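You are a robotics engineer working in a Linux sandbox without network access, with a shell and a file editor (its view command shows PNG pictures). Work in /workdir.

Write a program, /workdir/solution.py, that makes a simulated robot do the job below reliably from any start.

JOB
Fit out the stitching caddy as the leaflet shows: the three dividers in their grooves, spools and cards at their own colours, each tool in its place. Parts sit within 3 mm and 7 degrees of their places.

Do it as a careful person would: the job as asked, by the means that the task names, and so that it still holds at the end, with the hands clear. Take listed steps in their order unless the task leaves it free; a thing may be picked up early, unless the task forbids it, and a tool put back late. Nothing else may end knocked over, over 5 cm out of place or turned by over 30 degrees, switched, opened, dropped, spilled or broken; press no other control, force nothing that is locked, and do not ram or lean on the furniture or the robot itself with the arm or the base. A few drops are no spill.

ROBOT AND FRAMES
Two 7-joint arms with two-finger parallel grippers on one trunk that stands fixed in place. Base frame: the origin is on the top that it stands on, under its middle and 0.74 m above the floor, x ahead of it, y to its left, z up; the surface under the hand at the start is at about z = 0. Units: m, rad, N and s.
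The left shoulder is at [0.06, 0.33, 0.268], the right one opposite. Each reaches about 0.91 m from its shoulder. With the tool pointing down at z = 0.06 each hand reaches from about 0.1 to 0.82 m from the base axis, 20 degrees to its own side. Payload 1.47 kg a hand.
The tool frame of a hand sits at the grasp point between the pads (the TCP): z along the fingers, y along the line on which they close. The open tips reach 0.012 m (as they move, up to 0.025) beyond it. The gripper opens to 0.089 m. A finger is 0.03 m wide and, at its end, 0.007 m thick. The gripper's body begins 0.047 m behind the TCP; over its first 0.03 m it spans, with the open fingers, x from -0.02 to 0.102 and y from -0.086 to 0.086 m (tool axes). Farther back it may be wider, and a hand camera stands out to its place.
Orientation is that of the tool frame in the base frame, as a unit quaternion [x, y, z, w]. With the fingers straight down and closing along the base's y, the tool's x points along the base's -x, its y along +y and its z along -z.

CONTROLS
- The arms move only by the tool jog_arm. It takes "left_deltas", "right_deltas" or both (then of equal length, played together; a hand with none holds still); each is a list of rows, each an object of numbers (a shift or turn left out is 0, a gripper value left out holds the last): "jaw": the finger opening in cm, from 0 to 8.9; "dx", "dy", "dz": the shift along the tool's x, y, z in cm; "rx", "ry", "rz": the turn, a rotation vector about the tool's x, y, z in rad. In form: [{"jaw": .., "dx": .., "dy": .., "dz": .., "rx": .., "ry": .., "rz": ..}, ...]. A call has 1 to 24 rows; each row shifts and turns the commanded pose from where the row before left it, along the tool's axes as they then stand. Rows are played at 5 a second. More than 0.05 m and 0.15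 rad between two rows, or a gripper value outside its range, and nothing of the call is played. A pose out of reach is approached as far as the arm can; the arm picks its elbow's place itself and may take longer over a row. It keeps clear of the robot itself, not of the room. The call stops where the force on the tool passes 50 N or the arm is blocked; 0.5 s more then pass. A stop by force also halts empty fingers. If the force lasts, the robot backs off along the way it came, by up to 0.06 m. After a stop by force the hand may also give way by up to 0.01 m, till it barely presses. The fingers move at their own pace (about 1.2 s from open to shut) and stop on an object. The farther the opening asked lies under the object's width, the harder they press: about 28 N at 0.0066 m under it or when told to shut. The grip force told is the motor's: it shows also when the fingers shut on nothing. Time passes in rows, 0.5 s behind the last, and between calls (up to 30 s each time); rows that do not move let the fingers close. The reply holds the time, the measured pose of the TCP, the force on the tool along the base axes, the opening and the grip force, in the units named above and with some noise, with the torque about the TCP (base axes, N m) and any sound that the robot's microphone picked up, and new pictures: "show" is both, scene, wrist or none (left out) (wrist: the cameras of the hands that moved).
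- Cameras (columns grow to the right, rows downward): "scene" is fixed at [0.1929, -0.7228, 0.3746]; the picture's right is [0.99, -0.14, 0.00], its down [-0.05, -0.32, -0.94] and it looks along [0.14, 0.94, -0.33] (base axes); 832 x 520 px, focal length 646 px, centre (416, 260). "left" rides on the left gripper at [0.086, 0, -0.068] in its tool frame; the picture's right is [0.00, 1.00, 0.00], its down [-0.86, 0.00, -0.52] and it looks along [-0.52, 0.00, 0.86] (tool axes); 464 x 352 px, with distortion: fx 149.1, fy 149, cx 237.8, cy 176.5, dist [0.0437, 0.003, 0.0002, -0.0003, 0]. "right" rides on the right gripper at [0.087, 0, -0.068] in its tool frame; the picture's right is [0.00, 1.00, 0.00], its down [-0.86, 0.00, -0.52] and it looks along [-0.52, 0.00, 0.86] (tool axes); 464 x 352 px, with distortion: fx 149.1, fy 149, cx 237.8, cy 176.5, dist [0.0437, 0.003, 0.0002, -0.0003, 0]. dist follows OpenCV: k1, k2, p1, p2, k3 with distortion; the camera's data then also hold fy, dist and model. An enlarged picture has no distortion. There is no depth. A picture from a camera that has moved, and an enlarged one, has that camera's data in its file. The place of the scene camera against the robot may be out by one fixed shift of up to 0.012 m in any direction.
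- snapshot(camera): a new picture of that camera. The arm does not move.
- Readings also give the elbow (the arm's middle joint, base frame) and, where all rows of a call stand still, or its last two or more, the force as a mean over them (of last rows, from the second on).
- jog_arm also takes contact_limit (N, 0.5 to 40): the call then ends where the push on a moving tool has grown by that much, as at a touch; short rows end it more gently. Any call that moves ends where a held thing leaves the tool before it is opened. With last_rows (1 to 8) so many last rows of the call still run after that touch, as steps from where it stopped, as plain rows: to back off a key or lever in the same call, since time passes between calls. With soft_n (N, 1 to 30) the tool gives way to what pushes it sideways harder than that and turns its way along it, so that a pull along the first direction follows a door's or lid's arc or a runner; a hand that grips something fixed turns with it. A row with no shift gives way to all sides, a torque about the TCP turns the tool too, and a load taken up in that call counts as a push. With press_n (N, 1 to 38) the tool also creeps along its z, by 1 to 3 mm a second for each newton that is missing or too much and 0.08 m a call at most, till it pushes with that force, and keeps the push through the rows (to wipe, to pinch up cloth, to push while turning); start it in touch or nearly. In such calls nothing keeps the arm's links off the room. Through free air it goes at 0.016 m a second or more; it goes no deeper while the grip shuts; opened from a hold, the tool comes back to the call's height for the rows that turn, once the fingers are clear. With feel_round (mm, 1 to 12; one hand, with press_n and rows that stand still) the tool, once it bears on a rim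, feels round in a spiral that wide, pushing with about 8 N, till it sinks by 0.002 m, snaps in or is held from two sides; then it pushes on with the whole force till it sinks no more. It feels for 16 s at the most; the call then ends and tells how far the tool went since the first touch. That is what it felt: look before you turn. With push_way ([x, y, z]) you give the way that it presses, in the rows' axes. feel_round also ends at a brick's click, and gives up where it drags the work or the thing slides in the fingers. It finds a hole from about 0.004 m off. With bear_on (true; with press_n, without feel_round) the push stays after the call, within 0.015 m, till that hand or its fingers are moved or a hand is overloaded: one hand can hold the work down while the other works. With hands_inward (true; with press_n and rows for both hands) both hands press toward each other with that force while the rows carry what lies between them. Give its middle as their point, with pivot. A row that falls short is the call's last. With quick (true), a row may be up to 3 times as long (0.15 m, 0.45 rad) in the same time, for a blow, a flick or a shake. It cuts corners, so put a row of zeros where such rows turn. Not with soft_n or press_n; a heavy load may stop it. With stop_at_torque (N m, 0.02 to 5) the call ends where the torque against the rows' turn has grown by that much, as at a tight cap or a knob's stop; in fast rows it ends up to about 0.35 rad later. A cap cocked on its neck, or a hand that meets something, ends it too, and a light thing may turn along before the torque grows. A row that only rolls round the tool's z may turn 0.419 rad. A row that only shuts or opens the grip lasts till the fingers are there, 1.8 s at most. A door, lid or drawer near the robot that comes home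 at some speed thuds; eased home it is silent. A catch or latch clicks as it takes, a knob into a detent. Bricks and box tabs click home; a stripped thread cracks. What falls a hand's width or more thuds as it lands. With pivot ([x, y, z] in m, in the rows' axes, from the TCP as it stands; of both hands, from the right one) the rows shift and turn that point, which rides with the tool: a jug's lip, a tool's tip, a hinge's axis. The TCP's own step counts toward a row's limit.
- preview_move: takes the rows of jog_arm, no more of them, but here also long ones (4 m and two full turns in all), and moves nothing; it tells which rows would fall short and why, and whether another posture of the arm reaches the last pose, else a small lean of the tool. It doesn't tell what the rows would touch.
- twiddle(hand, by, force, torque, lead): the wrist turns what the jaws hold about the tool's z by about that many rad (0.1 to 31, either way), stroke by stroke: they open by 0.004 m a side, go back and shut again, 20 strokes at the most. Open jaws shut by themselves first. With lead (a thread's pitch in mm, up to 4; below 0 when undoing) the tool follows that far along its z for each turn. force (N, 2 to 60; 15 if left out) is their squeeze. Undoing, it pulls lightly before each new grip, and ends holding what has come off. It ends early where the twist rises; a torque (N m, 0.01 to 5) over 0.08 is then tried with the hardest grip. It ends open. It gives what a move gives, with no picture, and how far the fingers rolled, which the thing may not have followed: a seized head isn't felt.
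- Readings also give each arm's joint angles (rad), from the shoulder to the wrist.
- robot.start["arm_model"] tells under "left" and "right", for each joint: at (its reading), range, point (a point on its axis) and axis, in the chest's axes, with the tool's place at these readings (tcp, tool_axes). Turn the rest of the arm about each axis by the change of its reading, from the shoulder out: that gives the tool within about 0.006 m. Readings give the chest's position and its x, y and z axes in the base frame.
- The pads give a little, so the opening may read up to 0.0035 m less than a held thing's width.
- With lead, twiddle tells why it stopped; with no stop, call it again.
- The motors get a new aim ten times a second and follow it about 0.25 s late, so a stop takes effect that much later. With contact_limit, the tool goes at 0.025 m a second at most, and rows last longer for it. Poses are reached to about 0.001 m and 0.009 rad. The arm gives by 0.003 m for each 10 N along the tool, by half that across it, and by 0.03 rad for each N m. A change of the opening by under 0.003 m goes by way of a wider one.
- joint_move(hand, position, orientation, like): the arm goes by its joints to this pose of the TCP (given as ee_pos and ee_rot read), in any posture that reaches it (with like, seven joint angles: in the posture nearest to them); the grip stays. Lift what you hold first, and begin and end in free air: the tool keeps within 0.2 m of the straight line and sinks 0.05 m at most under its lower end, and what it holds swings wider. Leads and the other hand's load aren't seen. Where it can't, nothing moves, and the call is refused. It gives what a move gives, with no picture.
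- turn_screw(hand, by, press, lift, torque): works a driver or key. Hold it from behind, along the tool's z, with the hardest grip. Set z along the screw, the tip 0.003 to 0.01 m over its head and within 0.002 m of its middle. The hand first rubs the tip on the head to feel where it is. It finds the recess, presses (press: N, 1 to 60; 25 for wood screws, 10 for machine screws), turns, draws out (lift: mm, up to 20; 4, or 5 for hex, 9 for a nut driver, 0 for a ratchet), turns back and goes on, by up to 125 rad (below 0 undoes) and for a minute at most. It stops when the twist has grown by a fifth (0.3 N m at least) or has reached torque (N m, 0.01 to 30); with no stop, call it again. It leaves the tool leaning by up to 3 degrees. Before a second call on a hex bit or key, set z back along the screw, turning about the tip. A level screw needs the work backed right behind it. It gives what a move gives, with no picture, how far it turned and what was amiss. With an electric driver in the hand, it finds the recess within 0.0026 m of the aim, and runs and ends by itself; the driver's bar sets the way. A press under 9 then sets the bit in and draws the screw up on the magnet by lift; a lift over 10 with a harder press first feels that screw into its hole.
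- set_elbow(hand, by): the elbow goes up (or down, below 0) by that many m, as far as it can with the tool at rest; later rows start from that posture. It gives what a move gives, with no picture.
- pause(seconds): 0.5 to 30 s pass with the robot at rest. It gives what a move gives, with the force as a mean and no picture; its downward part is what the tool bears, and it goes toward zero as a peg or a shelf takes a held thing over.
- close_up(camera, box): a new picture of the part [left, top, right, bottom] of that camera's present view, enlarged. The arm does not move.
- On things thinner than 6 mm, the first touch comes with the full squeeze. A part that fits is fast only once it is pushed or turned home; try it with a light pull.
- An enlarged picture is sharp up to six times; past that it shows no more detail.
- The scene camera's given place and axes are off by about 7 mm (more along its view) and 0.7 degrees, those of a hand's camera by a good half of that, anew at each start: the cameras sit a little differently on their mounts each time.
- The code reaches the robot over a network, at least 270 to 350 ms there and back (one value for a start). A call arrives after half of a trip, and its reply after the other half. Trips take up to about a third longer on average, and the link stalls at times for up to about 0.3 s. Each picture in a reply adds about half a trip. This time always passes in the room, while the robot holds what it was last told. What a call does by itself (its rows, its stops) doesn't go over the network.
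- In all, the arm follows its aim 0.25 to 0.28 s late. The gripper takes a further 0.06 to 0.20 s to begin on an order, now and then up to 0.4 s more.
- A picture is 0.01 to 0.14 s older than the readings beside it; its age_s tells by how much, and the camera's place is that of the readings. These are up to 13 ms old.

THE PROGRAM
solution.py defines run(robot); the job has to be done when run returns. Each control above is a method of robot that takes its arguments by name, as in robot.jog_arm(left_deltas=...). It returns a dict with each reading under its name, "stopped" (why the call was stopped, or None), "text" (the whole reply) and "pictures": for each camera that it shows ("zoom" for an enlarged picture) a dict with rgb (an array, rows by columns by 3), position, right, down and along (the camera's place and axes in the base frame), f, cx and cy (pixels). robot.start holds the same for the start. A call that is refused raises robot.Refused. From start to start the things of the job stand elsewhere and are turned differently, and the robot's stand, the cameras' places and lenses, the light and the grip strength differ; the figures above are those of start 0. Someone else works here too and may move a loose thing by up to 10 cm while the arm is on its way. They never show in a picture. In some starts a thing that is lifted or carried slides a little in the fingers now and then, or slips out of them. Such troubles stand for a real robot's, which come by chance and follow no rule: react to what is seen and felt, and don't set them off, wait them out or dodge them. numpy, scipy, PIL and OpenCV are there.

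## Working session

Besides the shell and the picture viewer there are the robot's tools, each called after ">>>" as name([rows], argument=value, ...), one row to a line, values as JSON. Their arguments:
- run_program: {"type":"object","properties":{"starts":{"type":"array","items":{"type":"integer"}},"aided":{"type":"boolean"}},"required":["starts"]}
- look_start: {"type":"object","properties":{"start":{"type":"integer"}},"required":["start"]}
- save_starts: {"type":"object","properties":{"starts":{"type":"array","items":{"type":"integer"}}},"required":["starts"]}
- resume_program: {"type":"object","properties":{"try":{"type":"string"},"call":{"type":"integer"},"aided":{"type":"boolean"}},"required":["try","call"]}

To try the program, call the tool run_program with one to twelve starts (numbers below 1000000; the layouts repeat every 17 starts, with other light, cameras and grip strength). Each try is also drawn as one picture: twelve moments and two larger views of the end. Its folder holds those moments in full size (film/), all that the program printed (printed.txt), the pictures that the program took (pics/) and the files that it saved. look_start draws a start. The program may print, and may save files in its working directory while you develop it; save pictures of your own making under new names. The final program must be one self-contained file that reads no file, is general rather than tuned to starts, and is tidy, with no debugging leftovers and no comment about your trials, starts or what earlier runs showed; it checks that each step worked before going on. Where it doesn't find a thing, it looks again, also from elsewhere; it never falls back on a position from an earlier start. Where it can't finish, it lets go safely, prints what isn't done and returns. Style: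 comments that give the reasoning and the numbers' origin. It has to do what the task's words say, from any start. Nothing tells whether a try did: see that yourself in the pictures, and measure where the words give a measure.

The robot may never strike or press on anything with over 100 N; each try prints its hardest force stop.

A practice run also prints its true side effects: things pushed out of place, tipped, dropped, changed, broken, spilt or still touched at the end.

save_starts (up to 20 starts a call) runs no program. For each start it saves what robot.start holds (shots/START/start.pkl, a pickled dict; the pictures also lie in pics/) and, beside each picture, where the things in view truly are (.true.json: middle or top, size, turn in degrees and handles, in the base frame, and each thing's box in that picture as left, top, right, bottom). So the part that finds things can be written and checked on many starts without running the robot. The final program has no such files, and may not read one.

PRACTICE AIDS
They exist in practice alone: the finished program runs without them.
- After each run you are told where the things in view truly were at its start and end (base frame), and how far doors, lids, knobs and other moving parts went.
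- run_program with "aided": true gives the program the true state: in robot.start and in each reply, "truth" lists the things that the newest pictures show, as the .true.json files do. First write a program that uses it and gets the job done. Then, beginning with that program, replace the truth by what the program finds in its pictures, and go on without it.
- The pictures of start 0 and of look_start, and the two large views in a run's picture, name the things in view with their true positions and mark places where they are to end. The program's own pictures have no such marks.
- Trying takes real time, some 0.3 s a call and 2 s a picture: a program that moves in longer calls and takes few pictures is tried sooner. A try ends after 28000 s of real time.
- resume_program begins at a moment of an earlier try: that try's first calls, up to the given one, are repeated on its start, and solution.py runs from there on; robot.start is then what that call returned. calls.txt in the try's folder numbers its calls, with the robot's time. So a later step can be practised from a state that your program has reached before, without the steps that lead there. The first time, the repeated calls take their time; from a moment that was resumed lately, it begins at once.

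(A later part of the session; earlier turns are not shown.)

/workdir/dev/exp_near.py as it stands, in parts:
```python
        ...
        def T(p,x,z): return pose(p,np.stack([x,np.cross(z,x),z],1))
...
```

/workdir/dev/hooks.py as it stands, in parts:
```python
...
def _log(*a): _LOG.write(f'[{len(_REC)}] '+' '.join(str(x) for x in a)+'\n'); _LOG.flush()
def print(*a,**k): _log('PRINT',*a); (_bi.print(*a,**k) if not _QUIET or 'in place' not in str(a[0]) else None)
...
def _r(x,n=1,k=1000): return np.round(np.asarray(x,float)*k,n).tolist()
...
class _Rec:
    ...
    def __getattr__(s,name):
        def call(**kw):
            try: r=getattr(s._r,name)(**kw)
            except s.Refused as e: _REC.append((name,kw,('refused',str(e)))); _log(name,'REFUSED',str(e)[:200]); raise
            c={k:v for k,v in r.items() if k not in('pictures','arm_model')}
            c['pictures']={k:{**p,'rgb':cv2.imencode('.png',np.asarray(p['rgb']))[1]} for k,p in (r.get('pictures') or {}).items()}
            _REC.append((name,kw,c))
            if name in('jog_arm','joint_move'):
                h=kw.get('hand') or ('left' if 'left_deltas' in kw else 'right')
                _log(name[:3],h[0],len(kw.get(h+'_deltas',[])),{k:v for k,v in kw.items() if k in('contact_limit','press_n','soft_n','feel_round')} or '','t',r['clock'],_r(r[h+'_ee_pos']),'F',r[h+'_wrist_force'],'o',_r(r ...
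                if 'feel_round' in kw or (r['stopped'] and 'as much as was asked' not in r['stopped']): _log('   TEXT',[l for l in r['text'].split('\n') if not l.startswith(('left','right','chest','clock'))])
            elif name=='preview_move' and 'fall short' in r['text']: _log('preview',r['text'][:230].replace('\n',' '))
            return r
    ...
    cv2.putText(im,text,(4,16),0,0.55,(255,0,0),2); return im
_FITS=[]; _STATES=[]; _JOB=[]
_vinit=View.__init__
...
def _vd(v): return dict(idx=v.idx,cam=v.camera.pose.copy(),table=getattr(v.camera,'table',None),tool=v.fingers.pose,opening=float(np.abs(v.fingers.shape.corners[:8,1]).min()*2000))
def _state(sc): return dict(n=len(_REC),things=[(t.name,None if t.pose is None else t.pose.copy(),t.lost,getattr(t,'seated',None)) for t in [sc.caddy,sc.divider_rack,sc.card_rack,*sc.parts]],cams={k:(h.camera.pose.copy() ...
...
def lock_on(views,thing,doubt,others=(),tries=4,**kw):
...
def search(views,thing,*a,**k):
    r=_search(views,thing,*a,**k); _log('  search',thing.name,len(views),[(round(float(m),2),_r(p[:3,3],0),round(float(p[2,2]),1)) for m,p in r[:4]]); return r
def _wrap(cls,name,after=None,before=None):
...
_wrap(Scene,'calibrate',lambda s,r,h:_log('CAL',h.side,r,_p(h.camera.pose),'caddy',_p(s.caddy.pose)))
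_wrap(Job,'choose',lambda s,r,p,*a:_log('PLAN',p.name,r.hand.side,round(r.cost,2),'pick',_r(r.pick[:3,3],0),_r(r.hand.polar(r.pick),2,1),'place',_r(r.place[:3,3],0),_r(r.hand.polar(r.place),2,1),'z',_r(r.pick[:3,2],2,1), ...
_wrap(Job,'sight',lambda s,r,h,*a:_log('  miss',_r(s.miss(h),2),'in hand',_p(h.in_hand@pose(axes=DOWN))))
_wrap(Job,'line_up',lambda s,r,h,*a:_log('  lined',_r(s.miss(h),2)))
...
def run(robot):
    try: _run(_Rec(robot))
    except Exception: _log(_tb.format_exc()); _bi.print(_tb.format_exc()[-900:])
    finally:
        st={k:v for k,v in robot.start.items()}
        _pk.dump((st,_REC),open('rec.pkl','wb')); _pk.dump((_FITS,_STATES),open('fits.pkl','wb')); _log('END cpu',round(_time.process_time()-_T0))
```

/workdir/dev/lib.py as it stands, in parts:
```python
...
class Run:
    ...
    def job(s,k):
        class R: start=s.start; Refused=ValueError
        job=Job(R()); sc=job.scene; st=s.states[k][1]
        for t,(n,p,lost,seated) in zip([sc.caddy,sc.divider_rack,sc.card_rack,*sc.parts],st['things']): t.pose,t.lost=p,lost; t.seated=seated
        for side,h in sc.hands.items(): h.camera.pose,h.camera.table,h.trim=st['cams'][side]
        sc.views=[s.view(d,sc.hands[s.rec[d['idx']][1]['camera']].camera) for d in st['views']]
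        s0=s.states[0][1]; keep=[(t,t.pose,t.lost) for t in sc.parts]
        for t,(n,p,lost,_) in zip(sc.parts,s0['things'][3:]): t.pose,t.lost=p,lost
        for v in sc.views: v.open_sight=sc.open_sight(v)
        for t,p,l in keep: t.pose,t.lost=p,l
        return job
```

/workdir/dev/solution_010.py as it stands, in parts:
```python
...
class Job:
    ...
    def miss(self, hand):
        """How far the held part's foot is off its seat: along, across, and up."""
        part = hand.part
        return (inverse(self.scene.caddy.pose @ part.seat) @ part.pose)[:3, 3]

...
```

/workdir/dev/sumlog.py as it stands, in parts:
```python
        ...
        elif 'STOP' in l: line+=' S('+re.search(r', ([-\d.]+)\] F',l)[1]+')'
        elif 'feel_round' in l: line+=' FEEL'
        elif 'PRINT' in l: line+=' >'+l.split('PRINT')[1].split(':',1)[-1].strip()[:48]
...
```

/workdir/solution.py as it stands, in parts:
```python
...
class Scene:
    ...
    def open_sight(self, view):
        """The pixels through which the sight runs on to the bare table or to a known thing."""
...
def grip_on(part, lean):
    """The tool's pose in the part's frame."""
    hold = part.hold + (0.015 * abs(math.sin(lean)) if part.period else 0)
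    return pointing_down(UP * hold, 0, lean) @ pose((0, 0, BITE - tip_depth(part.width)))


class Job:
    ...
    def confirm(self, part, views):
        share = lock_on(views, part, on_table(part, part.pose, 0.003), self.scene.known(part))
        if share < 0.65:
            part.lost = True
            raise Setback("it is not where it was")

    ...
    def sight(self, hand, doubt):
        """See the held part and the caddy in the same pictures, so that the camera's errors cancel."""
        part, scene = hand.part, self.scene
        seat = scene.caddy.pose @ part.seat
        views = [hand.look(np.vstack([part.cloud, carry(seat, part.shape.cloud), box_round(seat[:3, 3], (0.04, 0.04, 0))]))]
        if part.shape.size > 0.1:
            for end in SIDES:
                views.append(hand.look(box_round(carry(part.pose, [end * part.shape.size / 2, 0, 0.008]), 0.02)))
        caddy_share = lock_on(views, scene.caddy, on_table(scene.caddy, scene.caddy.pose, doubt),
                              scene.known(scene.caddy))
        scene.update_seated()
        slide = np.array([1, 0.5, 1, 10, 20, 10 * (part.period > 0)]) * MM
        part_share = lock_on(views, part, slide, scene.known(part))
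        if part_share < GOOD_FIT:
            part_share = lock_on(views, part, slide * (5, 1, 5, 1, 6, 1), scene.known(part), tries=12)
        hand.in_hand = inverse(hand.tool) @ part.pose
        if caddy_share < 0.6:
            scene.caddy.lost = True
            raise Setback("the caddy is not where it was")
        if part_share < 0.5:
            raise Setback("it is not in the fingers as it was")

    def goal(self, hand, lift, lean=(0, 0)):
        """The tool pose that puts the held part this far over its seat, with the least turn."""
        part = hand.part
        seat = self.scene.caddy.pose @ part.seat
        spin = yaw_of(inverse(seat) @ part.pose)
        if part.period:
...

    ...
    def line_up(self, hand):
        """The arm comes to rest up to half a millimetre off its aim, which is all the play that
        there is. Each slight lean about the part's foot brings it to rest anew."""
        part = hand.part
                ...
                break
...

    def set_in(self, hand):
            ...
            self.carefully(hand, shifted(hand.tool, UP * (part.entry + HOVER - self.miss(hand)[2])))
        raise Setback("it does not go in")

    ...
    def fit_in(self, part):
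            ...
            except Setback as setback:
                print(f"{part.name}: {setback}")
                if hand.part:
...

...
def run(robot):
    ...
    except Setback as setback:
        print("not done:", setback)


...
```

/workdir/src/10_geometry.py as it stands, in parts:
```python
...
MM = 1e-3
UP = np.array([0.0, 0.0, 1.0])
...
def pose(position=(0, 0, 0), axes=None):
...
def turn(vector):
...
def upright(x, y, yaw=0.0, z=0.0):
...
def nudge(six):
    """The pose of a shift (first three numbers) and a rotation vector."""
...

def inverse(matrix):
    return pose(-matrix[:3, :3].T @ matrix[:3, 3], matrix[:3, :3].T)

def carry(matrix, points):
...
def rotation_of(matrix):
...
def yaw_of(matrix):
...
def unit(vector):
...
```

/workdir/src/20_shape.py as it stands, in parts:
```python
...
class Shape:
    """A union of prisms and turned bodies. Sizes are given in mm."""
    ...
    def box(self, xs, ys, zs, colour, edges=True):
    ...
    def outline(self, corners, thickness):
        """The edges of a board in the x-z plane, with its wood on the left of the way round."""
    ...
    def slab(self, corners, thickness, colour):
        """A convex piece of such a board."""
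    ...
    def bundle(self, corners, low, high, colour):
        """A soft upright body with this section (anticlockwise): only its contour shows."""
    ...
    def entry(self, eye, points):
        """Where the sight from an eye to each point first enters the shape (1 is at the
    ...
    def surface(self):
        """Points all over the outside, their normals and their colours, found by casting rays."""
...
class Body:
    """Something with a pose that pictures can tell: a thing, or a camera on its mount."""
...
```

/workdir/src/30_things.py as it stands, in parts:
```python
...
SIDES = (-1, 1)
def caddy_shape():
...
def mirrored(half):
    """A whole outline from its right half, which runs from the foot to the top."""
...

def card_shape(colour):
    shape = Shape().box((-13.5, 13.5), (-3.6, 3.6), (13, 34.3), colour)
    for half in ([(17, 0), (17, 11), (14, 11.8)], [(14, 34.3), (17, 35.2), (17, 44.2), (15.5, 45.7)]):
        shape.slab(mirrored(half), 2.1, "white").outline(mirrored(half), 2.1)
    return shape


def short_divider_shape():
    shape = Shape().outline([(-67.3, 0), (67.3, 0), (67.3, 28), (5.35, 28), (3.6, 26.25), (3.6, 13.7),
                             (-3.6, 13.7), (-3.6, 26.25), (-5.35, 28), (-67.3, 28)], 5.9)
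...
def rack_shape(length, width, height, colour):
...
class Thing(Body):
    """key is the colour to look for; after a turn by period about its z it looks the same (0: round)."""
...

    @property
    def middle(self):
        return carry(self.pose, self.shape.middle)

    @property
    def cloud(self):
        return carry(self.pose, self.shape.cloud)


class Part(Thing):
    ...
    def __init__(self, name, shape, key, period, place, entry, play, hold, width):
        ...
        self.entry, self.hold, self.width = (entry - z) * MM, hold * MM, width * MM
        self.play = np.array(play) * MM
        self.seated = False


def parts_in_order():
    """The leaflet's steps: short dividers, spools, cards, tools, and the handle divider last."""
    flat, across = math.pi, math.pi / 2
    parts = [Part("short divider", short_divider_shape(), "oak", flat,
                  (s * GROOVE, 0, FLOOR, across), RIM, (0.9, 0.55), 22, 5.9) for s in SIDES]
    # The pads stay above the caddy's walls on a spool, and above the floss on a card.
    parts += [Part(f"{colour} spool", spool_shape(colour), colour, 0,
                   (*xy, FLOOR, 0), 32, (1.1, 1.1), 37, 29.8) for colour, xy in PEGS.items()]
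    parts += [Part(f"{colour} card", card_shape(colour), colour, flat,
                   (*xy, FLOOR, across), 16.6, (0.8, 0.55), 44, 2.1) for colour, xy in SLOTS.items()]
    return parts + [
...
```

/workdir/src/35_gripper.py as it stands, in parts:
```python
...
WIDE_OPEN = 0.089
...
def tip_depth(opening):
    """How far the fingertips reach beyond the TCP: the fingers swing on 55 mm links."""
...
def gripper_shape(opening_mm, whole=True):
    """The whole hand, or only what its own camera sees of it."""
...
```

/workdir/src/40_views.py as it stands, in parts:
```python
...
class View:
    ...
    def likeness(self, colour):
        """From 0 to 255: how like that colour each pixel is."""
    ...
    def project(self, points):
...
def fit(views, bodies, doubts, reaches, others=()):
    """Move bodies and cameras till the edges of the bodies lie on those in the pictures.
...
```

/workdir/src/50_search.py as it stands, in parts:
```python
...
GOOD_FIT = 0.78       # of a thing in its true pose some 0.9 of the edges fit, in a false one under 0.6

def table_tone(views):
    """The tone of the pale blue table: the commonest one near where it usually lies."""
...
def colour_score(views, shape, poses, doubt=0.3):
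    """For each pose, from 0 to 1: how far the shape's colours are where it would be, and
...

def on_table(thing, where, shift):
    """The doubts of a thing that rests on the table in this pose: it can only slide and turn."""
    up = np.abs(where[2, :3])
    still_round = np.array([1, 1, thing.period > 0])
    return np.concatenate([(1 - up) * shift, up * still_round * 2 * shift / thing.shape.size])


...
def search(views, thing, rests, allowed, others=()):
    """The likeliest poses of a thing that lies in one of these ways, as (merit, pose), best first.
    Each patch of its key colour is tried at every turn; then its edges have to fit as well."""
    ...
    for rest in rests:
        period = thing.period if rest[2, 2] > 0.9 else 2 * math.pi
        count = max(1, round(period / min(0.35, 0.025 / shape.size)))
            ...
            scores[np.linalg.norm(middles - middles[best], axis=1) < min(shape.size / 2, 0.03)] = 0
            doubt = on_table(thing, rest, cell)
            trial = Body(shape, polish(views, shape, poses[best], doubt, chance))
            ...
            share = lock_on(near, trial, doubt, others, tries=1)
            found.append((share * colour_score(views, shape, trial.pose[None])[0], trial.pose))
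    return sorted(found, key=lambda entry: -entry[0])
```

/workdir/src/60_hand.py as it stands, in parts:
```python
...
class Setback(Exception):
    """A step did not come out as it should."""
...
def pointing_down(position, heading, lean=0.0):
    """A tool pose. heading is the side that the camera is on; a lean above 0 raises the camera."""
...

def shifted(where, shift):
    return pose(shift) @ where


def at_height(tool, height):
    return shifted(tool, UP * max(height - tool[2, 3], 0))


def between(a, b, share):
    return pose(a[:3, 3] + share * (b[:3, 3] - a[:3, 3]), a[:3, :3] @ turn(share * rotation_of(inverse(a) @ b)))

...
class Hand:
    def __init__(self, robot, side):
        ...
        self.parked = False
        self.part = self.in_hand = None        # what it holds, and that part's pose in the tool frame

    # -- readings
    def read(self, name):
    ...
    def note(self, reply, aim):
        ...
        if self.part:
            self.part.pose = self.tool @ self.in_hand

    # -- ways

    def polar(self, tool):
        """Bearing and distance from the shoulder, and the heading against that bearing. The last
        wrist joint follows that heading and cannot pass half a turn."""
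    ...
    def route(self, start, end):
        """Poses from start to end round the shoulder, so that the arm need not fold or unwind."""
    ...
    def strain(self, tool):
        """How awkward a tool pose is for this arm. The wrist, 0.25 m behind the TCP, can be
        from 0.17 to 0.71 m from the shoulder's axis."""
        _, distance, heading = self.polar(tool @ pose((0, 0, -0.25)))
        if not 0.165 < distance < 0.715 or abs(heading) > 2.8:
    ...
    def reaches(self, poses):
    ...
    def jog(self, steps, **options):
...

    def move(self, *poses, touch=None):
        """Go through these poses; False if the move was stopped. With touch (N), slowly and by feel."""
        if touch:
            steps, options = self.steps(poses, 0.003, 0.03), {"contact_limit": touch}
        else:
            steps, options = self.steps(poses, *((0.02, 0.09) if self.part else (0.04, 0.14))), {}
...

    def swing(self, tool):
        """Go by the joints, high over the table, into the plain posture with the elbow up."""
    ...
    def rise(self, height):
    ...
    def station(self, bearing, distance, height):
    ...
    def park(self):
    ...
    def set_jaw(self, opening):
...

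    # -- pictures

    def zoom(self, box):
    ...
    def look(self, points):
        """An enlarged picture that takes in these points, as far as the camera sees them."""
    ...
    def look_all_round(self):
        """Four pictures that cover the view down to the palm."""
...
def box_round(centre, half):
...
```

View /workdir/dev/a.png

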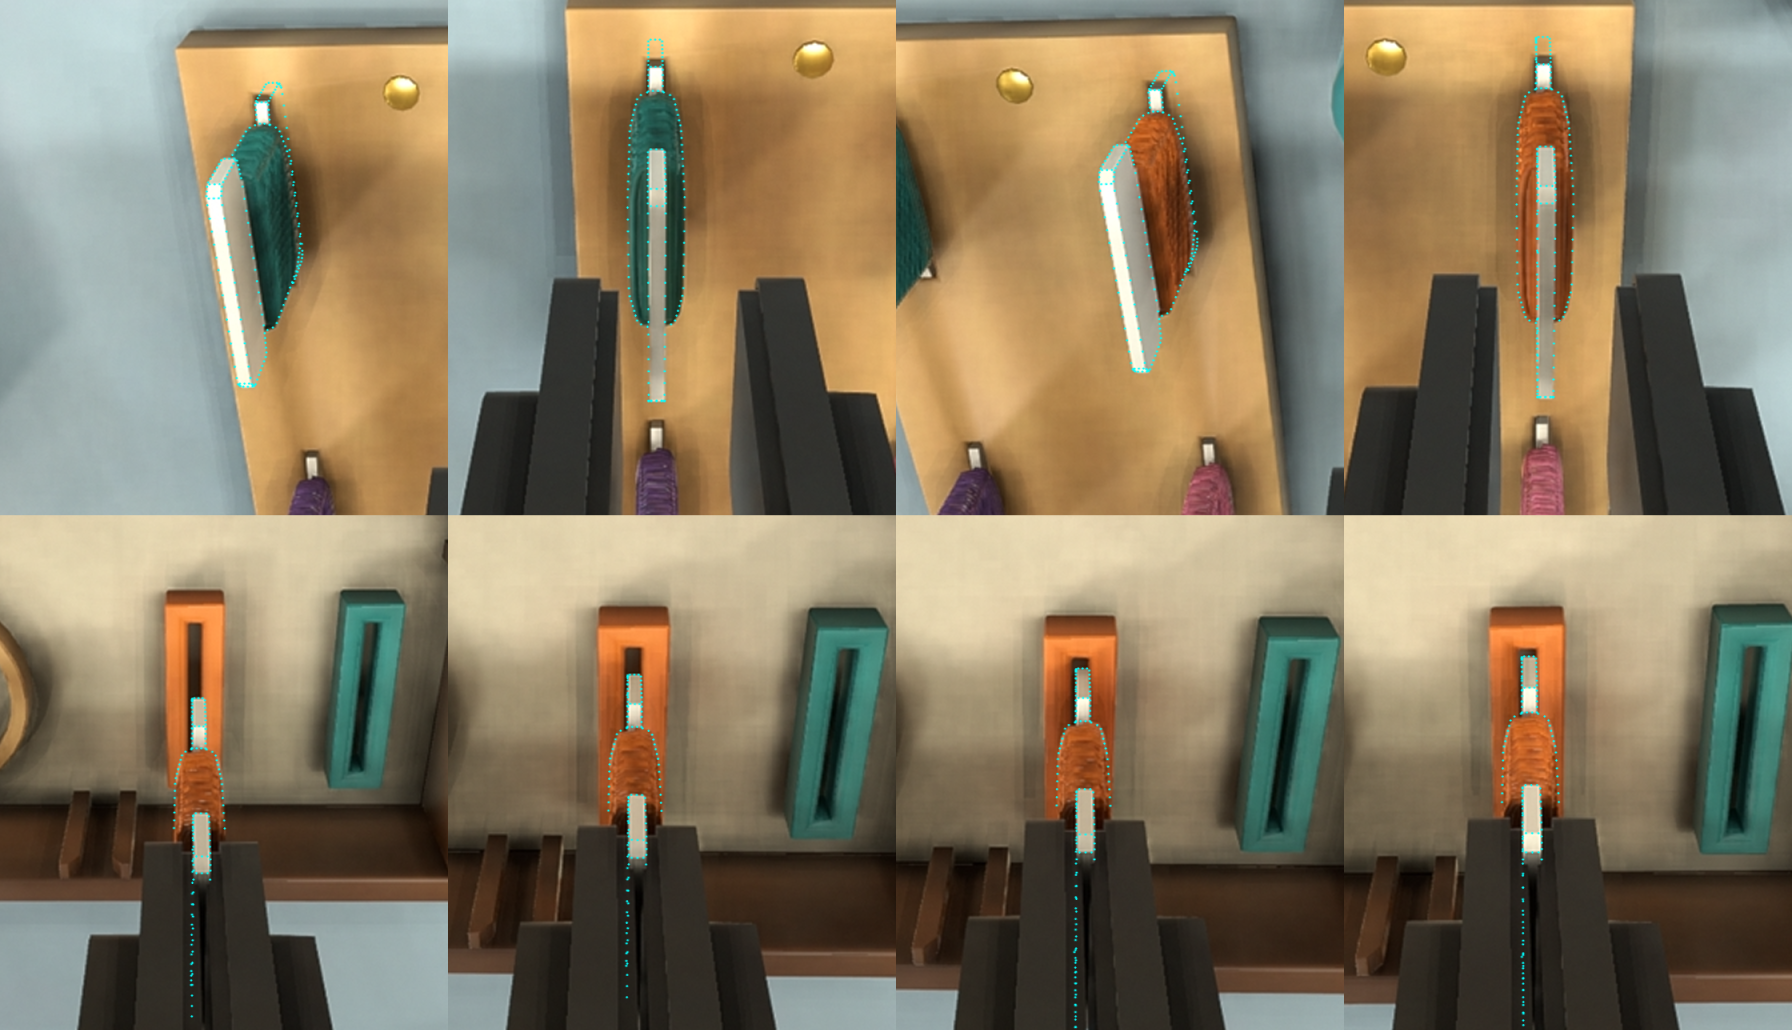

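```bash
cd /workdir; cp -r src dev/src_015; python3 - <<'E'
def edit(p,*pairs):
    s=open(p).read()
    for a,b in pairs:
        assert a in s,(p,a)
        s=s.replace(a,b)
    open(p,'w').write(s)
s=open('src/30_things.py').read()
a=s.index('def card_shape'); b=s.index('def short_divider_shape')
s=s[:a]+'''def card_shape(colour):
    floss = [(7.6, -3.8), (12.9, -2.6), (13.8, -0.8), (13.8, 0.8), (12.9, 2.6), (7.6, 3.8)]
    shape = Shape().bundle(mirrored(floss), 12.9, 33.1, colour)
    for tab in ([(15.5, 0), (17, 1.5), (17, 11.1), (13, 12.1)], [(13, 34), (17, 35), (17, 44.5), (15.5, 46)]):
        shape.slab(mirrored(tab), 2.1, "white").outline(mirrored(tab), 2.1)
    return shape


'''+s[b:]
open('src/30_things.py','w').write(s)
edit('src/30_things.py',
('''        self.play = np.array(play) * MM
        self.seated = False
''','''        self.play = np.array(play) * MM
        self.reversible = name.endswith(("spool", "card"))    # both its ends are alike
        self.seated = False

    @property
    def alike(self):
        """The turns that leave it as it is."""
        count = 2 if self.period else 24
        turns = [upright(0, 0, 2 * math.pi * k / count) for k in range(count)]
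        upended = pose(2 * self.shape.middle, turn([0, math.pi, 0]))
        return turns + [spin @ upended for spin in turns if self.reversible]
'''),
('''    @property
    def cloud(self):
        return carry(self.pose, self.shape.cloud)
''','''    @property
    def cloud(self):
        return carry(self.pose, self.shape.cloud)

    def resting(self, tilt, height=0.0):
        """Its pose when it is tipped over by this angle with its lowest point at this height."""
        tipped = pose(axes=turn([tilt, 0, 0] if self.period else [0, tilt, 0]))
        return shifted(tipped, UP * (height - carry(tipped, self.shape.corners)[:, 2].min()))
'''),
('(0.8, 0.55), 44, 2.1)','(1.5, 0.55), 44, 2.1)'))
edit('src/10_geometry.py',('def inverse(','''def shifted(where, shift):
    return pose(shift) @ where


def tilt_of(matrix):
    """How far a pose's z is from straight up."""
    return math.acos(np.clip(matrix[2, 2], -1, 1))


def inverse('''))
edit('src/60_hand.py',('''def shifted(where, shift):
    return pose(shift) @ where


''','''def backed(tool, distance):
    return tool @ pose((0, 0, -distance))


'''),
('''        self.part = self.in_hand = None        # what it holds, and that part's pose in the tool frame
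''','''        self.part = self.grip = None           # what it holds, and by which grip
        self.in_hand = None                    # that part's pose in the tool frame
'''),
('''            self.part.pose = self.tool @ self.in_hand

    # -- ways''','''            self.part.pose = self.tool @ self.in_hand
            if "left the tool" in (reply["stopped"] or "") or self.read("opening") < 0.4 * self.grip.width:
                self.part.lost, self.part = True, None
                raise Setback("it slipped out of the fingers")

    # -- ways'''),
("self.polar(tool @ pose((0, 0, -0.25)))","self.polar(backed(tool, 0.25))"),
('''    def move(self, *poses, touch=None):
        """Go through these poses; False if the move was stopped. With touch (N), slowly and by feel."""
        if touch:
            steps, options = self.steps(poses, 0.003, 0.03), {"contact_limit": touch}
''','''    def move(self, *poses, touch=None, step=0.003):
        """Go through these poses; False if the move was stopped. With touch (N), slowly and by feel."""
        if touch:
            steps, options = self.steps(poses, step, 0.03), {"contact_limit": touch}
'''),
('''    def swing(self, tool):''','''    def press_through(self, poses, force):
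        """Go through these poses while the tool creeps down with this force."""
        down = -self.tool[2, :3]
        self.jog([tool @ inverse(self.trim) for tool in poses], press_n=force, push_way=down.tolist())
        self.aim = self.tool_reading

    def swing(self, tool):'''),
('''    # -- pictures
''','''    def close_on(self, part, grip):
        """Take hold of a part that stands between the open fingers; False if it is not there."""
        self.set_jaw(grip.width - 0.012)    # so far under its width the fingers press with their full force
        if not max(0.5 * grip.width, grip.width - 0.005) < self.read("opening") < grip.width + 0.002:
            self.set_jaw(grip.width + grip.gap)
            return False
        # The pads centre and square the part; along them it stays as it stood.
        offset = inverse(self.tool) @ part.pose @ grip.tool
        self.in_hand = nudge([offset[0, 3], 0, offset[2, 3], 0, rotation_of(offset)[1], 0]) @ inverse(grip.tool)
        self.part, self.grip = part, grip
        return True

    def release(self, gap):
        self.part = None
        self.set_jaw(self.grip.width + gap)

    # -- pictures
'''))
edit('src/50_search.py',
('''def on_table(thing, where, shift):
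    """The doubts of a thing that rests on the table in this pose: it can only slide and turn."""
    up = np.abs(where[2, :3])
    still_round = np.array([1, 1, thing.period > 0])
    return np.concatenate([(1 - up) * shift, up * still_round * 2 * shift / thing.shape.size])
''','''def doubts_of(thing, where, shift):
    """How far a thing may be off this pose. One that stands on the table can only slide and turn."""
    angle = 2 * shift / thing.shape.size
    free = tilt_of(where) > 1e-3 or abs(where[2, 3]) > 1e-4
    return np.array([shift, shift, shift * free, angle * free, angle * free, angle * (thing.period > 0)])
'''),
('''as (merit, pose), best first.''','''best first.'''),
("period = thing.period if rest[2, 2] > 0.9","period = thing.period if abs(rest[2, 2]) > 0.9"),
("doubt = on_table(thing, rest, cell)","doubt = doubts_of(thing, rest, cell)"),
("found.append((share * colour_score(views, shape, trial.pose[None])[0], trial.pose))","found.append(Finding(share * colour_score(views, shape, trial.pose[None])[0], share, trial.pose))"),
("key=lambda entry: -entry[0])","key=lambda finding: -finding.merit)"),
('''def table_tone''','''Finding = collections.namedtuple("Finding", "merit share pose")


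def table_tone'''),
("0.6\n\n\nFinding","0.6\n\nFinding"))
E
cat > src/70_scene.py <<'E'


# ---------------------------------------------------------------------------
# What is where, and where there is room for a hand.
# ---------------------------------------------------------------------------

# Where the hands look down from, as (hand, x, y, heading): from the front first, and if
# something is still missing, from the other side and farther out.
SURVEYS = [
    [("right", 0.39, -0.25, 0), ("left", 0.39, 0.25, 0), ("left", 0.39, 0.5, 0), ("right", 0.39, 0.0, 0)],
    [("left", 0.3, 0.68, 2.6), ("right", 0.3, -0.1, 2.6), ("right", 0.3, -0.68, -2.6), ("left", 0.3, 0.1, -2.6)],
    [("left", 0.3, 0.62, 0.3), ("right", 0.3, 0.05, 0.6), ("right", 0.3, -0.5, -0.3), ("left", 0.3, 0.1, -0.6)],
]
SURVEY_HEIGHT = 0.31
UPRIGHT = [np.eye(4)]


class Scene:
    def __init__(self, robot):
        self.hands = {side: Hand(robot, side) for side in ("left", "right")}
        self.caddy = Thing("caddy", caddy_shape(), "purple", 2 * math.pi)
        self.divider_rack = Thing("divider rack", rack_shape(321, 68, 8.8, "birch"), "birch", math.pi)
        self.card_rack = Thing("card rack", rack_shape(124, 72, 10, "pine"), "pine", math.pi)
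        # The post between the arms: its foot and bracket, and the pole above them.
        self.post = Thing("post", Shape().box((-65, 58), (-46, 46), (0, 125), "black")
                          .box((-40, 0), (-20, 20), (125, 450), "black"), None, 0)
        self.post.pose, self.post.lost = np.eye(4), False
        self.parts = parts_in_order()
        self.views = []
        self.surveys = itertools.cycle(SURVEYS)

    def known(self, *but):
        things = [self.caddy, self.divider_rack, self.card_rack, self.post, *self.parts]
        return [thing for thing in things if not thing.lost and thing not in but]

    def other(self, hand):
        return self.hands["right" if hand.side == "left" else "left"]

    def seat(self, part):
        return self.caddy.pose @ part.seat

    def update_seated(self):
        for part in self.parts:
            if part.seated:
                part.pose = self.seat(part)

    def off_seat(self, part):
        """The distance of a part's middle from its place, and the angle."""
        seat = self.seat(part)
        angle = min(gap(seat, part.pose @ spin)[1] for spin in part.alike) if part.period else tilt_of(part.pose)
        return np.linalg.norm(part.middle - carry(seat, part.shape.middle)), angle

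    # -- going to look

    def get_ready(self, hand, towards):
        """Bring a hand over that side of the table, with the other one out of the way."""
        self.other(hand).park()
        hand.rise(0.2)
        if not hand.part:
            hand.swing(hand.station(np.clip(hand.polar(towards)[0], -1.3, 1.3), 0.36, 0.26))

    def circle(self, hand, centre):
        """Take a hand to places round a point, from which its camera looks at it aslant."""
        self.get_ready(hand, pose(centre))
        bearing = hand.polar(pose(centre))[0]
        for side, height in ((-1.3, 0.18), (0, 0.2), (1.3, 0.18), (0.6, 0.28), (-0.6, 0.28)):
            tool = pointing_down((*centre[:2], height), bearing + side) @ pose((0.01, 0, 0))
            offset = tool[:2, 3] - hand.shoulder
            tool[:2, 3] = hand.shoulder + unit(offset) * np.clip(np.linalg.norm(offset), 0.23, 0.58)
            way = hand.route(hand.tool, tool)
            if hand.reaches(way) and hand.move(*way):
                yield

    def views_of(self, centre, half=None):
        """Pictures of a point from three sides: of a box of that half size, or of all in view."""
        holding = [hand for hand in self.hands.values() if hand.part]
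        hand = min(holding or self.hands.values(), key=lambda hand: abs(hand.polar(pose(centre))[1] - 0.38))
        views = []
        for _ in itertools.islice(self.circle(hand, centre), 3):
            if not hand.part and hand.read("opening") < WIDE_OPEN - 0.003:
                hand.set_jaw(WIDE_OPEN)
            views += hand.look_all_round() if half is None else [hand.look(box_round(centre, half))]
        return views

    def survey(self):
        views = []
        for hand in self.hands.values():
            hand.rise(0.25)
            if not hand.part:
                hand.set_jaw(WIDE_OPEN)
        for side, x, y, heading in next(self.surveys):
            hand, tool = self.hands[side], pointing_down((x, y, SURVEY_HEIGHT), heading)
            if gap(self.other(hand).tool, tool)[0] < 0.3:
                self.other(hand).park()
            if hand.swing(tool):
                views += hand.look_all_round()
        self.views += views
        return views

    # -- the first look

    def within_reach(self, spots):
        near_caddy = self.caddy.pose is None or np.linalg.norm(spots - self.caddy.pose[:2, 3], axis=1) < 0.55
        return (spots[:, 0] > -0.04) & (spots[:, 0] < 0.66) & near_caddy

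    def locate(self, thing, least):
        """Take the likeliest pose of a standing thing in the surveys, if it has at least this merit."""
        found = search(self.views, thing, UPRIGHT, self.within_reach, self.known(thing, self.post))
        if found and found[0].merit > least:
            thing.pose, thing.lost = found[0].pose, False
        return not thing.lost

    def take_stock(self):
        """Find the caddy, set the cameras right on it, and find all else."""
        for _ in SURVEYS:
            self.survey()
            for hand in self.hands.values():
                own = [view for view in self.views if view.camera is hand.camera]
                hand.camera.table = table_tone(own or self.views)
            if self.locate(self.caddy, 0.06):
                break
        else:
            raise Setback("the caddy is nowhere to be seen")
        for hand in sorted(self.hands.values(), key=lambda hand: hand.polar(self.caddy.pose)[1]):
            self.calibrate(hand)
        self.locate(self.card_rack, 0.3)
        if self.locate(self.divider_rack, 0.3):
            self.locate_dividers()
        for part in self.parts:
            if part.key != "oak":
                self.locate(part, 0.12)
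        self.mark_open_sight(self.views)

    def locate_dividers(self):
        """Oak on birch shows no colour difference to speak of, so the dividers are looked for in
        the rack's slots: two short ones along one side, the long one along the other."""
        rack = self.divider_rack
        dividers = [part for part in self.parts if part.key == "oak"]
        views = [view for view in self.views if view.project(rack.cloud)[1].any()]
        trials = []
        for way_round in (0, math.pi):
            for part, slot in zip(dividers, ((-0.083, -0.023), (0.083, -0.023), (0, 0.023))):
                part.pose = rack.pose @ upright(0, 0, way_round) @ upright(*slot)
            share = fit(views, dividers, {part: doubts_of(part, part.pose, MM) for part in dividers}, (1.5, 1), [rack])
            trials.append((share, [part.pose for part in dividers]))
        for part, where in zip(dividers, max(trials, key=lambda trial: trial[0])[1]):
            part.pose, part.lost = where, False

    def calibrate(self, hand):
        """Find how a camera sits on its mount: the caddy has to stand in one and the same place
        from whichever side the hand looks at it."""
        caddy = self.caddy
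        views, seen = [], []
        for _ in self.circle(hand, caddy.middle):
            view = hand.look(carry(caddy.pose, caddy.shape.corners))
            trial = Body(caddy.shape, caddy.pose)
            if lock_on([view], trial, (0.007, 0.007, 0.007, 0.012, 0.012, 0.03), tries=12) > 0.72:
                views.append(view)
                seen.append(inverse(view.pose) @ trial.pose)
            if len(views) == 3:
                break

        def misfit(x):
            corners = carry(caddy.pose @ upright(*x[6:]), caddy.shape.corners[:8])
            gaps = [carry(view.told @ nudge(x[:6]) @ where, caddy.shape.corners[:8]) - corners
                    for view, where in zip(views, seen)]
            return np.concatenate([np.ravel(gaps), 0.03 * x])

        x = least_squares(misfit, np.zeros(9)).x
        hand.camera.pose, caddy.pose = nudge(x[:6]), caddy.pose @ upright(*x[6:])
        # Views from one spot cannot tell a turn of the camera from one of the caddy; the survey's can.
        views += [view for view in self.views if view.camera is hand.camera and view.project(caddy.middle)[1]]
        doubts = {caddy: doubts_of(caddy, caddy.pose, 0.003), hand.camera: [0.005] * 3 + [0.01] * 3}
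        return fit(views, [caddy], doubts, (3, 2, 1.5, 1, 1, 0.7))

    # -- looking for what has fallen or was moved

    def find_again(self, thing):
        """Look round where a thing was last seen, then into the caddy, and then all over the table."""
        thing.lost = True
        centres = [known.middle for known in dict.fromkeys((thing, self.caddy)) if known.pose is not None]
        for centre in centres:
            if self.pin_down(thing, self.views_of(centre)):
                return
        for _ in SURVEYS:
            views = self.survey()
            found = self.pin_down(thing, views)
            self.mark_open_sight(views)
            if found:
                return
        raise Setback(f"the {thing.name} is nowhere to be seen")

    def rests(self, thing, heights):
        """The ways in which a thing may lie at these heights; above the table also aslant."""
        if thing is self.caddy:
            return UPRIGHT
        steps = range(3 if thing.reversible or thing.period else 5)
        return [thing.resting(k * math.pi / 4, height) for height in heights for k in steps if height or k % 2 == 0]

    def findings(self, thing, views, heights, allowed):
        """What a search finds, but for poses inside other things: a holder has its part's colour."""
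        def clashes(where):
            points = carry(where, thing.shape.surface[0][:200])
            return any(np.mean(other.shape.distance(carry(inverse(other.pose), points)) < -MM) > 0.15
                       for other in self.known(thing, self.card_rack, self.divider_rack))

        found = search(views, thing, self.rests(thing, heights), allowed, self.known(thing, self.post))
        return [finding for finding in found if thing is self.caddy or not clashes(finding.pose)]

    def pin_down(self, thing, views):
        """Go to the likeliest spots in these pictures, till a close look shows the thing."""
        size, tried = thing.shape.size, [np.full(3, np.inf)]
        for rough in self.findings(thing, views, (0, 0.015), self.within_reach):
            centre = carry(rough.pose, thing.shape.middle)
            if rough.merit < 0.04 or len(tried) > 3:
                break
            if np.linalg.norm(tried - centre, axis=1).min() > 0.03:
                tried.append(centre)
                close = self.views_of(centre, (size / 2 + 0.015, size / 2 + 0.015, 0.02))
                found = self.findings(thing, close, (0, 0.008, 0.02, 0.034),
                                      lambda spots: np.linalg.norm(spots - centre[:2], axis=1) < size / 2)
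                if found and found[0].share > 0.7 and found[0].merit > 0.1:
                    thing.pose, thing.lost = found[0].pose, False
                    self.update_seated()
                    return True
        return False

    # -- room

    def mark_open_sight(self, views):
        """Note the pixels through which the sight runs on to the bare table or to a known thing."""
        for view in views:
            mask = (view.likeness("table") > 90).astype(np.uint8)
            for thing in self.known(self.post):
                pixels = view.project(carry(thing.pose, thing.shape.corners))[0]
                cv2.fillConvexPoly(mask, cv2.convexHull(pixels.round().astype(np.int32)), 1)
            view.open_sight = cv2.morphologyEx(mask, cv2.MORPH_CLOSE, np.ones((7, 7), np.uint8)) & view.clear

    def unseen(self, points):
        """Which points no survey picture shows to be in free air: the leaflets and the things
        of other jobs may be there."""
        result = np.ones(points.shape[:-1], bool)
        for view in self.views:
            pixels, inside = view.project(points)
            column, row = np.moveaxis(np.where(inside[..., None], pixels, 0).astype(int), -1, 0)
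            result &= ~(inside & (view.open_sight[row, column] > 0))
        return result

    def crowding(self, tools, opening, part):
        """For each tool pose at a part: 0 with room to spare, more where it is tight, and
        infinity where the hand would touch something else."""
        gripper = gripper_shape(round(opening / MM))
        cloud = np.vstack([thing.cloud for thing in self.known(part)])
        costs = []
        for tool in tools:
            corners = carry(tool, gripper.corners)
            low, high = corners.min(0), corners.max(0)
            near = cloud[((cloud > low - 0.008) & (cloud < high + 0.008)).all(1)]
            room = gripper.distance(carry(inverse(tool), near)).min() if len(near) else math.inf
            costs.append(4 * max(1 - room / 0.008, 0) ** 2 if room > 1.5 * MM and low[2] > MM else math.inf)
        probes = gripper.corners[gripper.corners[:, 2] > -0.12]
        return costs + 0.25 * self.unseen(np.array([carry(tool, probes) for tool in tools])).sum(1)

    def heights(self, points, part):
        """How high the other things stand under each point, and 2 cm round it."""
        def cells(points):
            return tuple(np.clip((points[:, :2] + 1) / 0.005, 0, 399).astype(int).T)

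        cloud = np.vstack([thing.cloud for thing in self.known(self.post, part)])
        relief = np.zeros((400, 400))
        np.maximum.at(relief, cells(cloud), cloud[:, 2])
        return cv2.dilate(relief, np.ones((9, 9), np.uint8))[cells(points)]

    def free_places(self, part, rests):
        """Poses for a part on the bare table, at a few roomy spots within the reach of both hands."""
        grid = np.array([(x, self.caddy.pose[1, 3] + y, 0.002)
                         for x in np.arange(0.05, 0.6, 0.01) for y in np.arange(-0.5, 0.5, 0.01)])
        taken = cKDTree(np.vstack([grid[self.unseen(grid)]] + [thing.cloud for thing in self.known(part)])[:, :2])
        room = taken.query(grid[:, :2])[0]
        awkward = sum(np.minimum(np.abs(np.linalg.norm(grid[:, :2] - hand.shoulder, axis=1) - 0.45) / 0.25, 1) ** 2
                      for hand in self.hands.values())
        merit = np.minimum(room, 0.08) / 0.02 - awkward
        places = []
        for _ in range(5):
            spot = grid[merit.argmax()]
            merit[np.linalg.norm(grid - spot, axis=1) < 0.08] = -np.inf
            for rest, yaw in itertools.product(rests, np.arange(12) * math.pi / 6):
                centred = shifted(rest, -carry(rest, part.shape.middle) * (1, 1, 0))
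                where = upright(*spot[:2], yaw) @ centred
                if taken.query(carry(where, part.shape.cloud[::8])[:, :2])[0].min() > 0.015:
                    places.append(where)
        return places
E
cat > src/75_grips.py <<'E'


# ---------------------------------------------------------------------------
# Ways to hold a part.
# ---------------------------------------------------------------------------

BITE = 0.008          # the pads reach this far past the point at which they hold
JAW_TO_TAKE = 0.011   # opening beyond a part's width on the way in
JAW_TO_LEAVE = 0.007  # when letting go in the caddy, and to take a part where room is short

# tool: the tool's pose in the part's frame. The pads close on width, from width + gap.
Grip = collections.namedtuple("Grip", "tool width gap cost")


def grips_at(tool, width, bites, cost):
    """The grips with the fingertips this far past a point, with the usual opening and a narrower one."""
    return [Grip(backed(tool, tip_depth(width) - bite), width, gap, cost + 200 * (BITE - bite) + narrow)
            for bite in bites for gap, narrow in ((JAW_TO_TAKE, 0), (JAW_TO_LEAVE, 1.5))]


def top_grips(part):
    """The grips with which a part can be set into the caddy: from above, leaning a little if need be."""
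    grips = []
    for lean, along in itertools.product((0, -0.3, 0.3, -0.55, 0.55), (0, -0.022, 0.022)):
        if along == 0 or part.shape.size > 0.1:
            # A leaning finger's corner would reach down to a card's floss.
            hold = part.hold + (0.015 * abs(math.sin(lean)) if part.period else 0)
            grips += grips_at(pointing_down((along, 0, hold), 0, lean), part.width, [BITE], 70 * abs(along))
    return grips


def side_grips(part):
    """Grips round the waist of a turned part, from every side. A turn of the hand about the
    line of the pads then stands the part up."""
    waist = max(part.shape.middle[2], 0.015)    # any lower, and a leaning finger would touch the table first
    return [grip for lean in np.arange(-6, 6) * math.pi / 6
            for grip in grips_at(pointing_down(UP * waist, 0, lean), part.width, (BITE, 0.003, 0), 0)]


def edge_grips(part):
    """Grips that come at the face of a flat part and close on two of its edges: a card's
    sides, or the top and the foot of a divider near its end."""
    half = part.shape.corners[:, 0].max()
    if part.reversible:
        width, places = 2 * half, [((0, 0, z), UP) for z in (0.023, 0.008)]
    else:
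        width, places = 0.028, [((s * (half - inset), 0, 0.014), (1, 0, 0)) for s in SIDES for inset in (0.017, 0.03)]
    grips = []
    for (point, x), way, lean in itertools.product(places, SIDES, (0, -0.3, 0.3)):
        x, z = way * np.array(x), np.array([0, 1, 0])
        tool = pose(point, np.stack([x, np.cross(z, x), z], 1) @ turn([0, lean, 0]))
        grips += grips_at(tool, width, (0.004, 0.002, 0.0013, 0.0005, -0.002) if lean else (0.004, 0.002, 0.0013, 0.0005), 3 * abs(lean))
    return grips
E
cat > src/80_job.py <<'E'


# ---------------------------------------------------------------------------
# The job: part by part, take it, carry it over, set it in, and check it.
# ---------------------------------------------------------------------------

TRAVEL = 0.135        # with the TCP this high the fingertips pass 25 mm over the fitted caddy
HOVER = 0.003         # a part is lined up with its foot this far over its holder
STEEPEST = 1.1        # the farthest that the tool may lean from straight down (rad)

# The part stands at start, which is its pose or one that looks alike; place is a tool pose.
Plan = collections.namedtuple("Plan", "cost hand grip start place")


class Job:
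    def __init__(self, robot):
        self.scene = Scene(robot)
        self.chance = np.random.default_rng(0)

    # -- planning

    def ends(self, part, grip, wheres, gap):
        """For each hand: the poses of a part among these at which it can have that grip, as
        (cost, pose), the easiest first."""
        hands = self.scene.hands.values()
        wheres = [where for where in wheres if (where @ grip.tool)[2, 2] < -math.cos(STEEPEST)]
        tools = [where @ grip.tool for where in wheres]
        costs = self.scene.crowding(tools, grip.width + gap, part) if tools else []
        result = {hand: [] for hand in hands}
        for hand, (where, tool, cost) in itertools.product(hands, zip(wheres, tools, costs)):
            if cost < math.inf and hand.strain(tool) < math.inf:
                result[hand].append((cost + hand.strain(tool) + 2 * (math.pi - tilt_of(tool)), where))
        return {hand: sorted(ends, key=lambda end: end[0]) for hand, ends in result.items()}

    def plans(self, part, grips, targets, hands=None):
        """The ways to take a part with one of these grips and bring it into one of these poses."""
        starts, result = [part.pose @ turned for turned in part.alike], []
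        for grip in sorted(grips, key=lambda grip: grip.cost):
            if grip.cost > min((plan.cost for plan in result), default=math.inf) + 1:
                break
            picks = self.ends(part, grip, starts, grip.gap)
            places = self.ends(part, grip, targets, JAW_TO_LEAVE) if any(picks.values()) else picks
            for hand in hands or picks:
                for (pick_cost, start), (place_cost, end) in itertools.product(picks[hand][:6], places[hand][:4]):
                    turning = abs(hand.polar(start @ grip.tool)[2] - hand.polar(end @ grip.tool)[2])
                    cost = grip.cost + pick_cost + place_cost + 0.1 * turning
                    result.append(Plan(cost, hand, grip, start, end @ grip.tool))
        return result

    def first_in_reach(self, part, plans):
        """The easiest plan whose way the arm can really go."""
        plans = sorted(plans, key=lambda plan: plan.cost)
        for hand in dict.fromkeys(plan.hand for plan in plans):
            self.scene.get_ready(hand, part.pose)
            refused = []
            for plan in plans:
                pick = plan.start @ plan.grip.tool
                if plan.hand is not hand or len(refused) > 15 or any(
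                        np.less(gap(tool, bad), (0.01, 0.2)).all() for tool in (pick, plan.place) for bad in refused):
                    continue
                over_pick, over_place = at_height(pick, TRAVEL + 0.02), at_height(plan.place, TRAVEL + 0.02)
                way = hand.route(hand.tool, over_pick) + [pick]
                if not hand.reaches(way):
                    refused.append(pick)
                elif not hand.reaches(way + [over_pick] + hand.route(over_pick, over_place) + [plan.place]):
                    refused.append(plan.place)
                else:
                    return plan
        return None

    def seats(self, part):
        return [self.scene.seat(part) @ turned for turned in part.alike]

    def meeting(self, part, giver):
        """The poses in which a flat part is handed over: in the air between the arms, its top
        leaning by 45 degrees to the hand that takes it."""
        where = pose((0.33, 0, 0.18), turn([giver.sign * math.pi / 4, 0, 0]))
        return [where @ upright(0, 0, yaw) for yaw in (0, math.pi)]

    def choose(self, part):
        """A plan, and what to do at its end. A part that cannot go straight to its place goes from
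        hand to hand if it is flat, and otherwise by way of the table, where it can be taken anew."""
        scene = self.scene
        if plan := self.first_in_reach(part, self.plans(part, top_grips(part), self.seats(part))):
            return plan, self.set_in
        if part.period:
            takers = self.ends(part, top_grips(part)[0], self.seats(part), JAW_TO_LEAVE)
            plans = [plan for giver in scene.hands.values() if takers[scene.other(giver)]
                     for plan in self.plans(part, edge_grips(part), self.meeting(part, giver), [giver])]
            if plan := self.first_in_reach(part, plans):
                return plan, self.hand_over
        grips = top_grips(part) + (edge_grips(part) if part.period else side_grips(part))
        for tilts in ([0], [-math.pi / 2, math.pi / 2]):
            places = scene.free_places(part, [part.resting(tilt) for tilt in tilts])
            if plan := self.first_in_reach(part, self.plans(part, grips, places)):
                return plan, self.set_down
        raise Setback("no hand can take it where it is")

    def place_for(self, hand, targets):
        """The easiest tool pose in reach that brings the held part into one of these poses."""
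        for _, where in self.ends(hand.part, hand.grip, targets, JAW_TO_LEAVE)[hand][:12]:
            place = where @ hand.grip.tool
            if hand.reaches(hand.route(hand.tool, at_height(place, TRAVEL + 0.02)) + [place]):
                return place
        raise Setback("the hand cannot bring it there")

    # -- taking

    def pick(self, part, plan):
        hand, grip, scene = plan.hand, plan.grip, self.scene
        part.pose = plan.start
        hand.set_jaw(grip.width + grip.gap)
        # A hand's camera lies in the plane of a flat part that it takes, so it looks from aside first.
        asides = [at_height(part.pose @ grip.tool @ pose((0, s * 0.05, -0.08)), TRAVEL) for s in SIDES]
        costs = scene.crowding(asides, grip.width + grip.gap, part) + [hand.strain(tool) for tool in asides]
        hand.move(*hand.route(hand.tool, asides[costs.argmin()]))
        views = [hand.look(box_round(part.middle, np.ptp(part.cloud, axis=0) / 2 + 0.015))]
        self.confirm(part, views)
        near = backed(part.pose @ grip.tool, self.depth_in(part, grip) + 0.012)
        hand.move(at_height(near, hand.tool[2, 3]), near)
        views.append(hand.look(box_round(part.middle, np.ptp(part.cloud, axis=0) / 2 + 0.01)))
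        self.confirm(part, views)
        self.grasp(hand, part, grip)

    @staticmethod
    def depth_in(part, grip):
        """How far the fingers have to go back along the tool to be clear of the part."""
        points = carry(inverse(grip.tool), part.shape.cloud)
        return tip_depth(grip.width) - points[np.abs(points[:, 0]) < 0.02, 2].min()

    def confirm(self, part, views):
        if lock_on(views, part, doubts_of(part, part.pose, 0.003), self.scene.known(part)) < 0.65:
            part.lost = True
            raise Setback("it is not where it was")

    def grasp(self, hand, part, grip):
        target, start = part.pose @ grip.tool, hand.tool
        hand.move(backed(target, -carry(inverse(target), start[:3, 3])[2]), target, touch=3)
        # A touch within 2 mm of the end is the table, under a part that lies flat.
        if gap(hand.tool, target)[0] > 0.002 or not hand.close_on(part, grip):
            hand.move(start)
            part.lost = True
            raise Setback("the fingers did not get hold of it")

    # -- carrying

    def carefully(self, hand, *poses, touch=None):
        if not hand.move(*poses, touch=touch):
            raise Setback("it met something on the way")

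    def carry_over(self, hand, place):
        """Lift the part, and bring it over a place just high enough to clear all on the way."""
        part = hand.part
        way = [hand.tool] + hand.route(hand.tool, place)
        tools = [between(a, b, share) for a, b in zip(way, way[1:]) for share in np.linspace(0, 1, 20)]
        load = np.vstack([carry(hand.in_hand, part.shape.cloud[::5]), gripper_shape(round(hand.grip.width / MM)).corners])
        swept = np.vstack([carry(tool, load) for tool in tools])
        hang = np.repeat([tool[2, 3] for tool in tools], len(load)) - swept[:, 2]
        height = (self.scene.heights(swept, part) + hang).max() + 0.012
        # By feel till it is out of its slot, or off whatever it lay against.
        self.carefully(hand, shifted(hand.tool, UP * 0.014), touch=12)
        self.carefully(hand, at_height(hand.tool, height))
        self.carefully(hand, *hand.route(hand.tool, at_height(place, height)))

    def see_in_hand(self, hand, views):
        """Fit the held part to these pictures. It may have slid along the pads or swung between them."""
        part, others = hand.part, self.scene.known(hand.part)
        axes = np.abs(hand.in_hand[:3, :3])
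        firm, loose = (np.concatenate([np.multiply(shifts, MM) @ axes, turns @ axes * (1, 1, part.period > 0)])
                       for shifts, turns in (((0.7, 0.5, 0.7), (0.01, 0.012, 0.01)), ((5, 0.5, 5), (0.015, 0.12, 0.015))))
        trial = Body(part.shape, part.pose)
        share = lock_on(views, part, firm, others, tries=2)
        if share < GOOD_FIT and (better := lock_on(views, trial, loose, others, tries=30)) > share + 0.05:
            share, part.pose = better, trial.pose
        hand.in_hand = inverse(hand.tool) @ part.pose
        if share < 0.5:
            raise Setback("it is not in the fingers as it was")

    def hand_over(self, giver, place):
        """Pass a flat part that is held by its edges to the other hand, which takes it by its top."""
        part, taker = giver.part, self.scene.other(giver)
        grip = top_grips(part)[0]
        self.carry_over(giver, place)
        self.see_in_hand(giver, [giver.look(box_round(part.middle, np.ptp(part.cloud, axis=0) / 2 + 0.01))])
        where = min((part.pose @ upright(0, 0, yaw) for yaw in (0, math.pi)), key=lambda w: taker.strain(w @ grip.tool))
        taker.set_jaw(grip.width + 2 * grip.gap)
        taker.swing(taker.station(0, 0.3, 0.3))
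        self.carefully(taker, *taker.route(taker.tool, backed(where @ grip.tool, 0.1)), backed(where @ grip.tool, 0.03))
        part.pose = where
        self.grasp(taker, part, grip)
        giver.release(JAW_TO_TAKE)
        giver.move(backed(giver.tool, 0.1))
        giver.park()
        self.set_in(taker, self.place_for(taker, self.seats(part)))

    def set_down(self, hand, place):
        """Put the held part on the table and leave it to settle."""
        part = hand.part
        self.carry_over(hand, place)
        hand.move(shifted(place, -UP * 0.01), touch=3)
        self.let_go(hand, JAW_TO_TAKE)
        part.lost = True

    def let_go(self, hand, gap):
        depth = self.depth_in(hand.part, hand.grip)
        hand.release(gap)
        hand.move(backed(hand.tool, depth + 0.01), touch=4)
        hand.rise(TRAVEL)

    # -- setting in

    def sight(self, hand, doubt):
        """See the held part and the caddy in the same pictures, so that the camera's errors cancel.
        False if the caddy is not there."""
        part, caddy = hand.part, self.scene.caddy
        seat = self.scene.seat(part)
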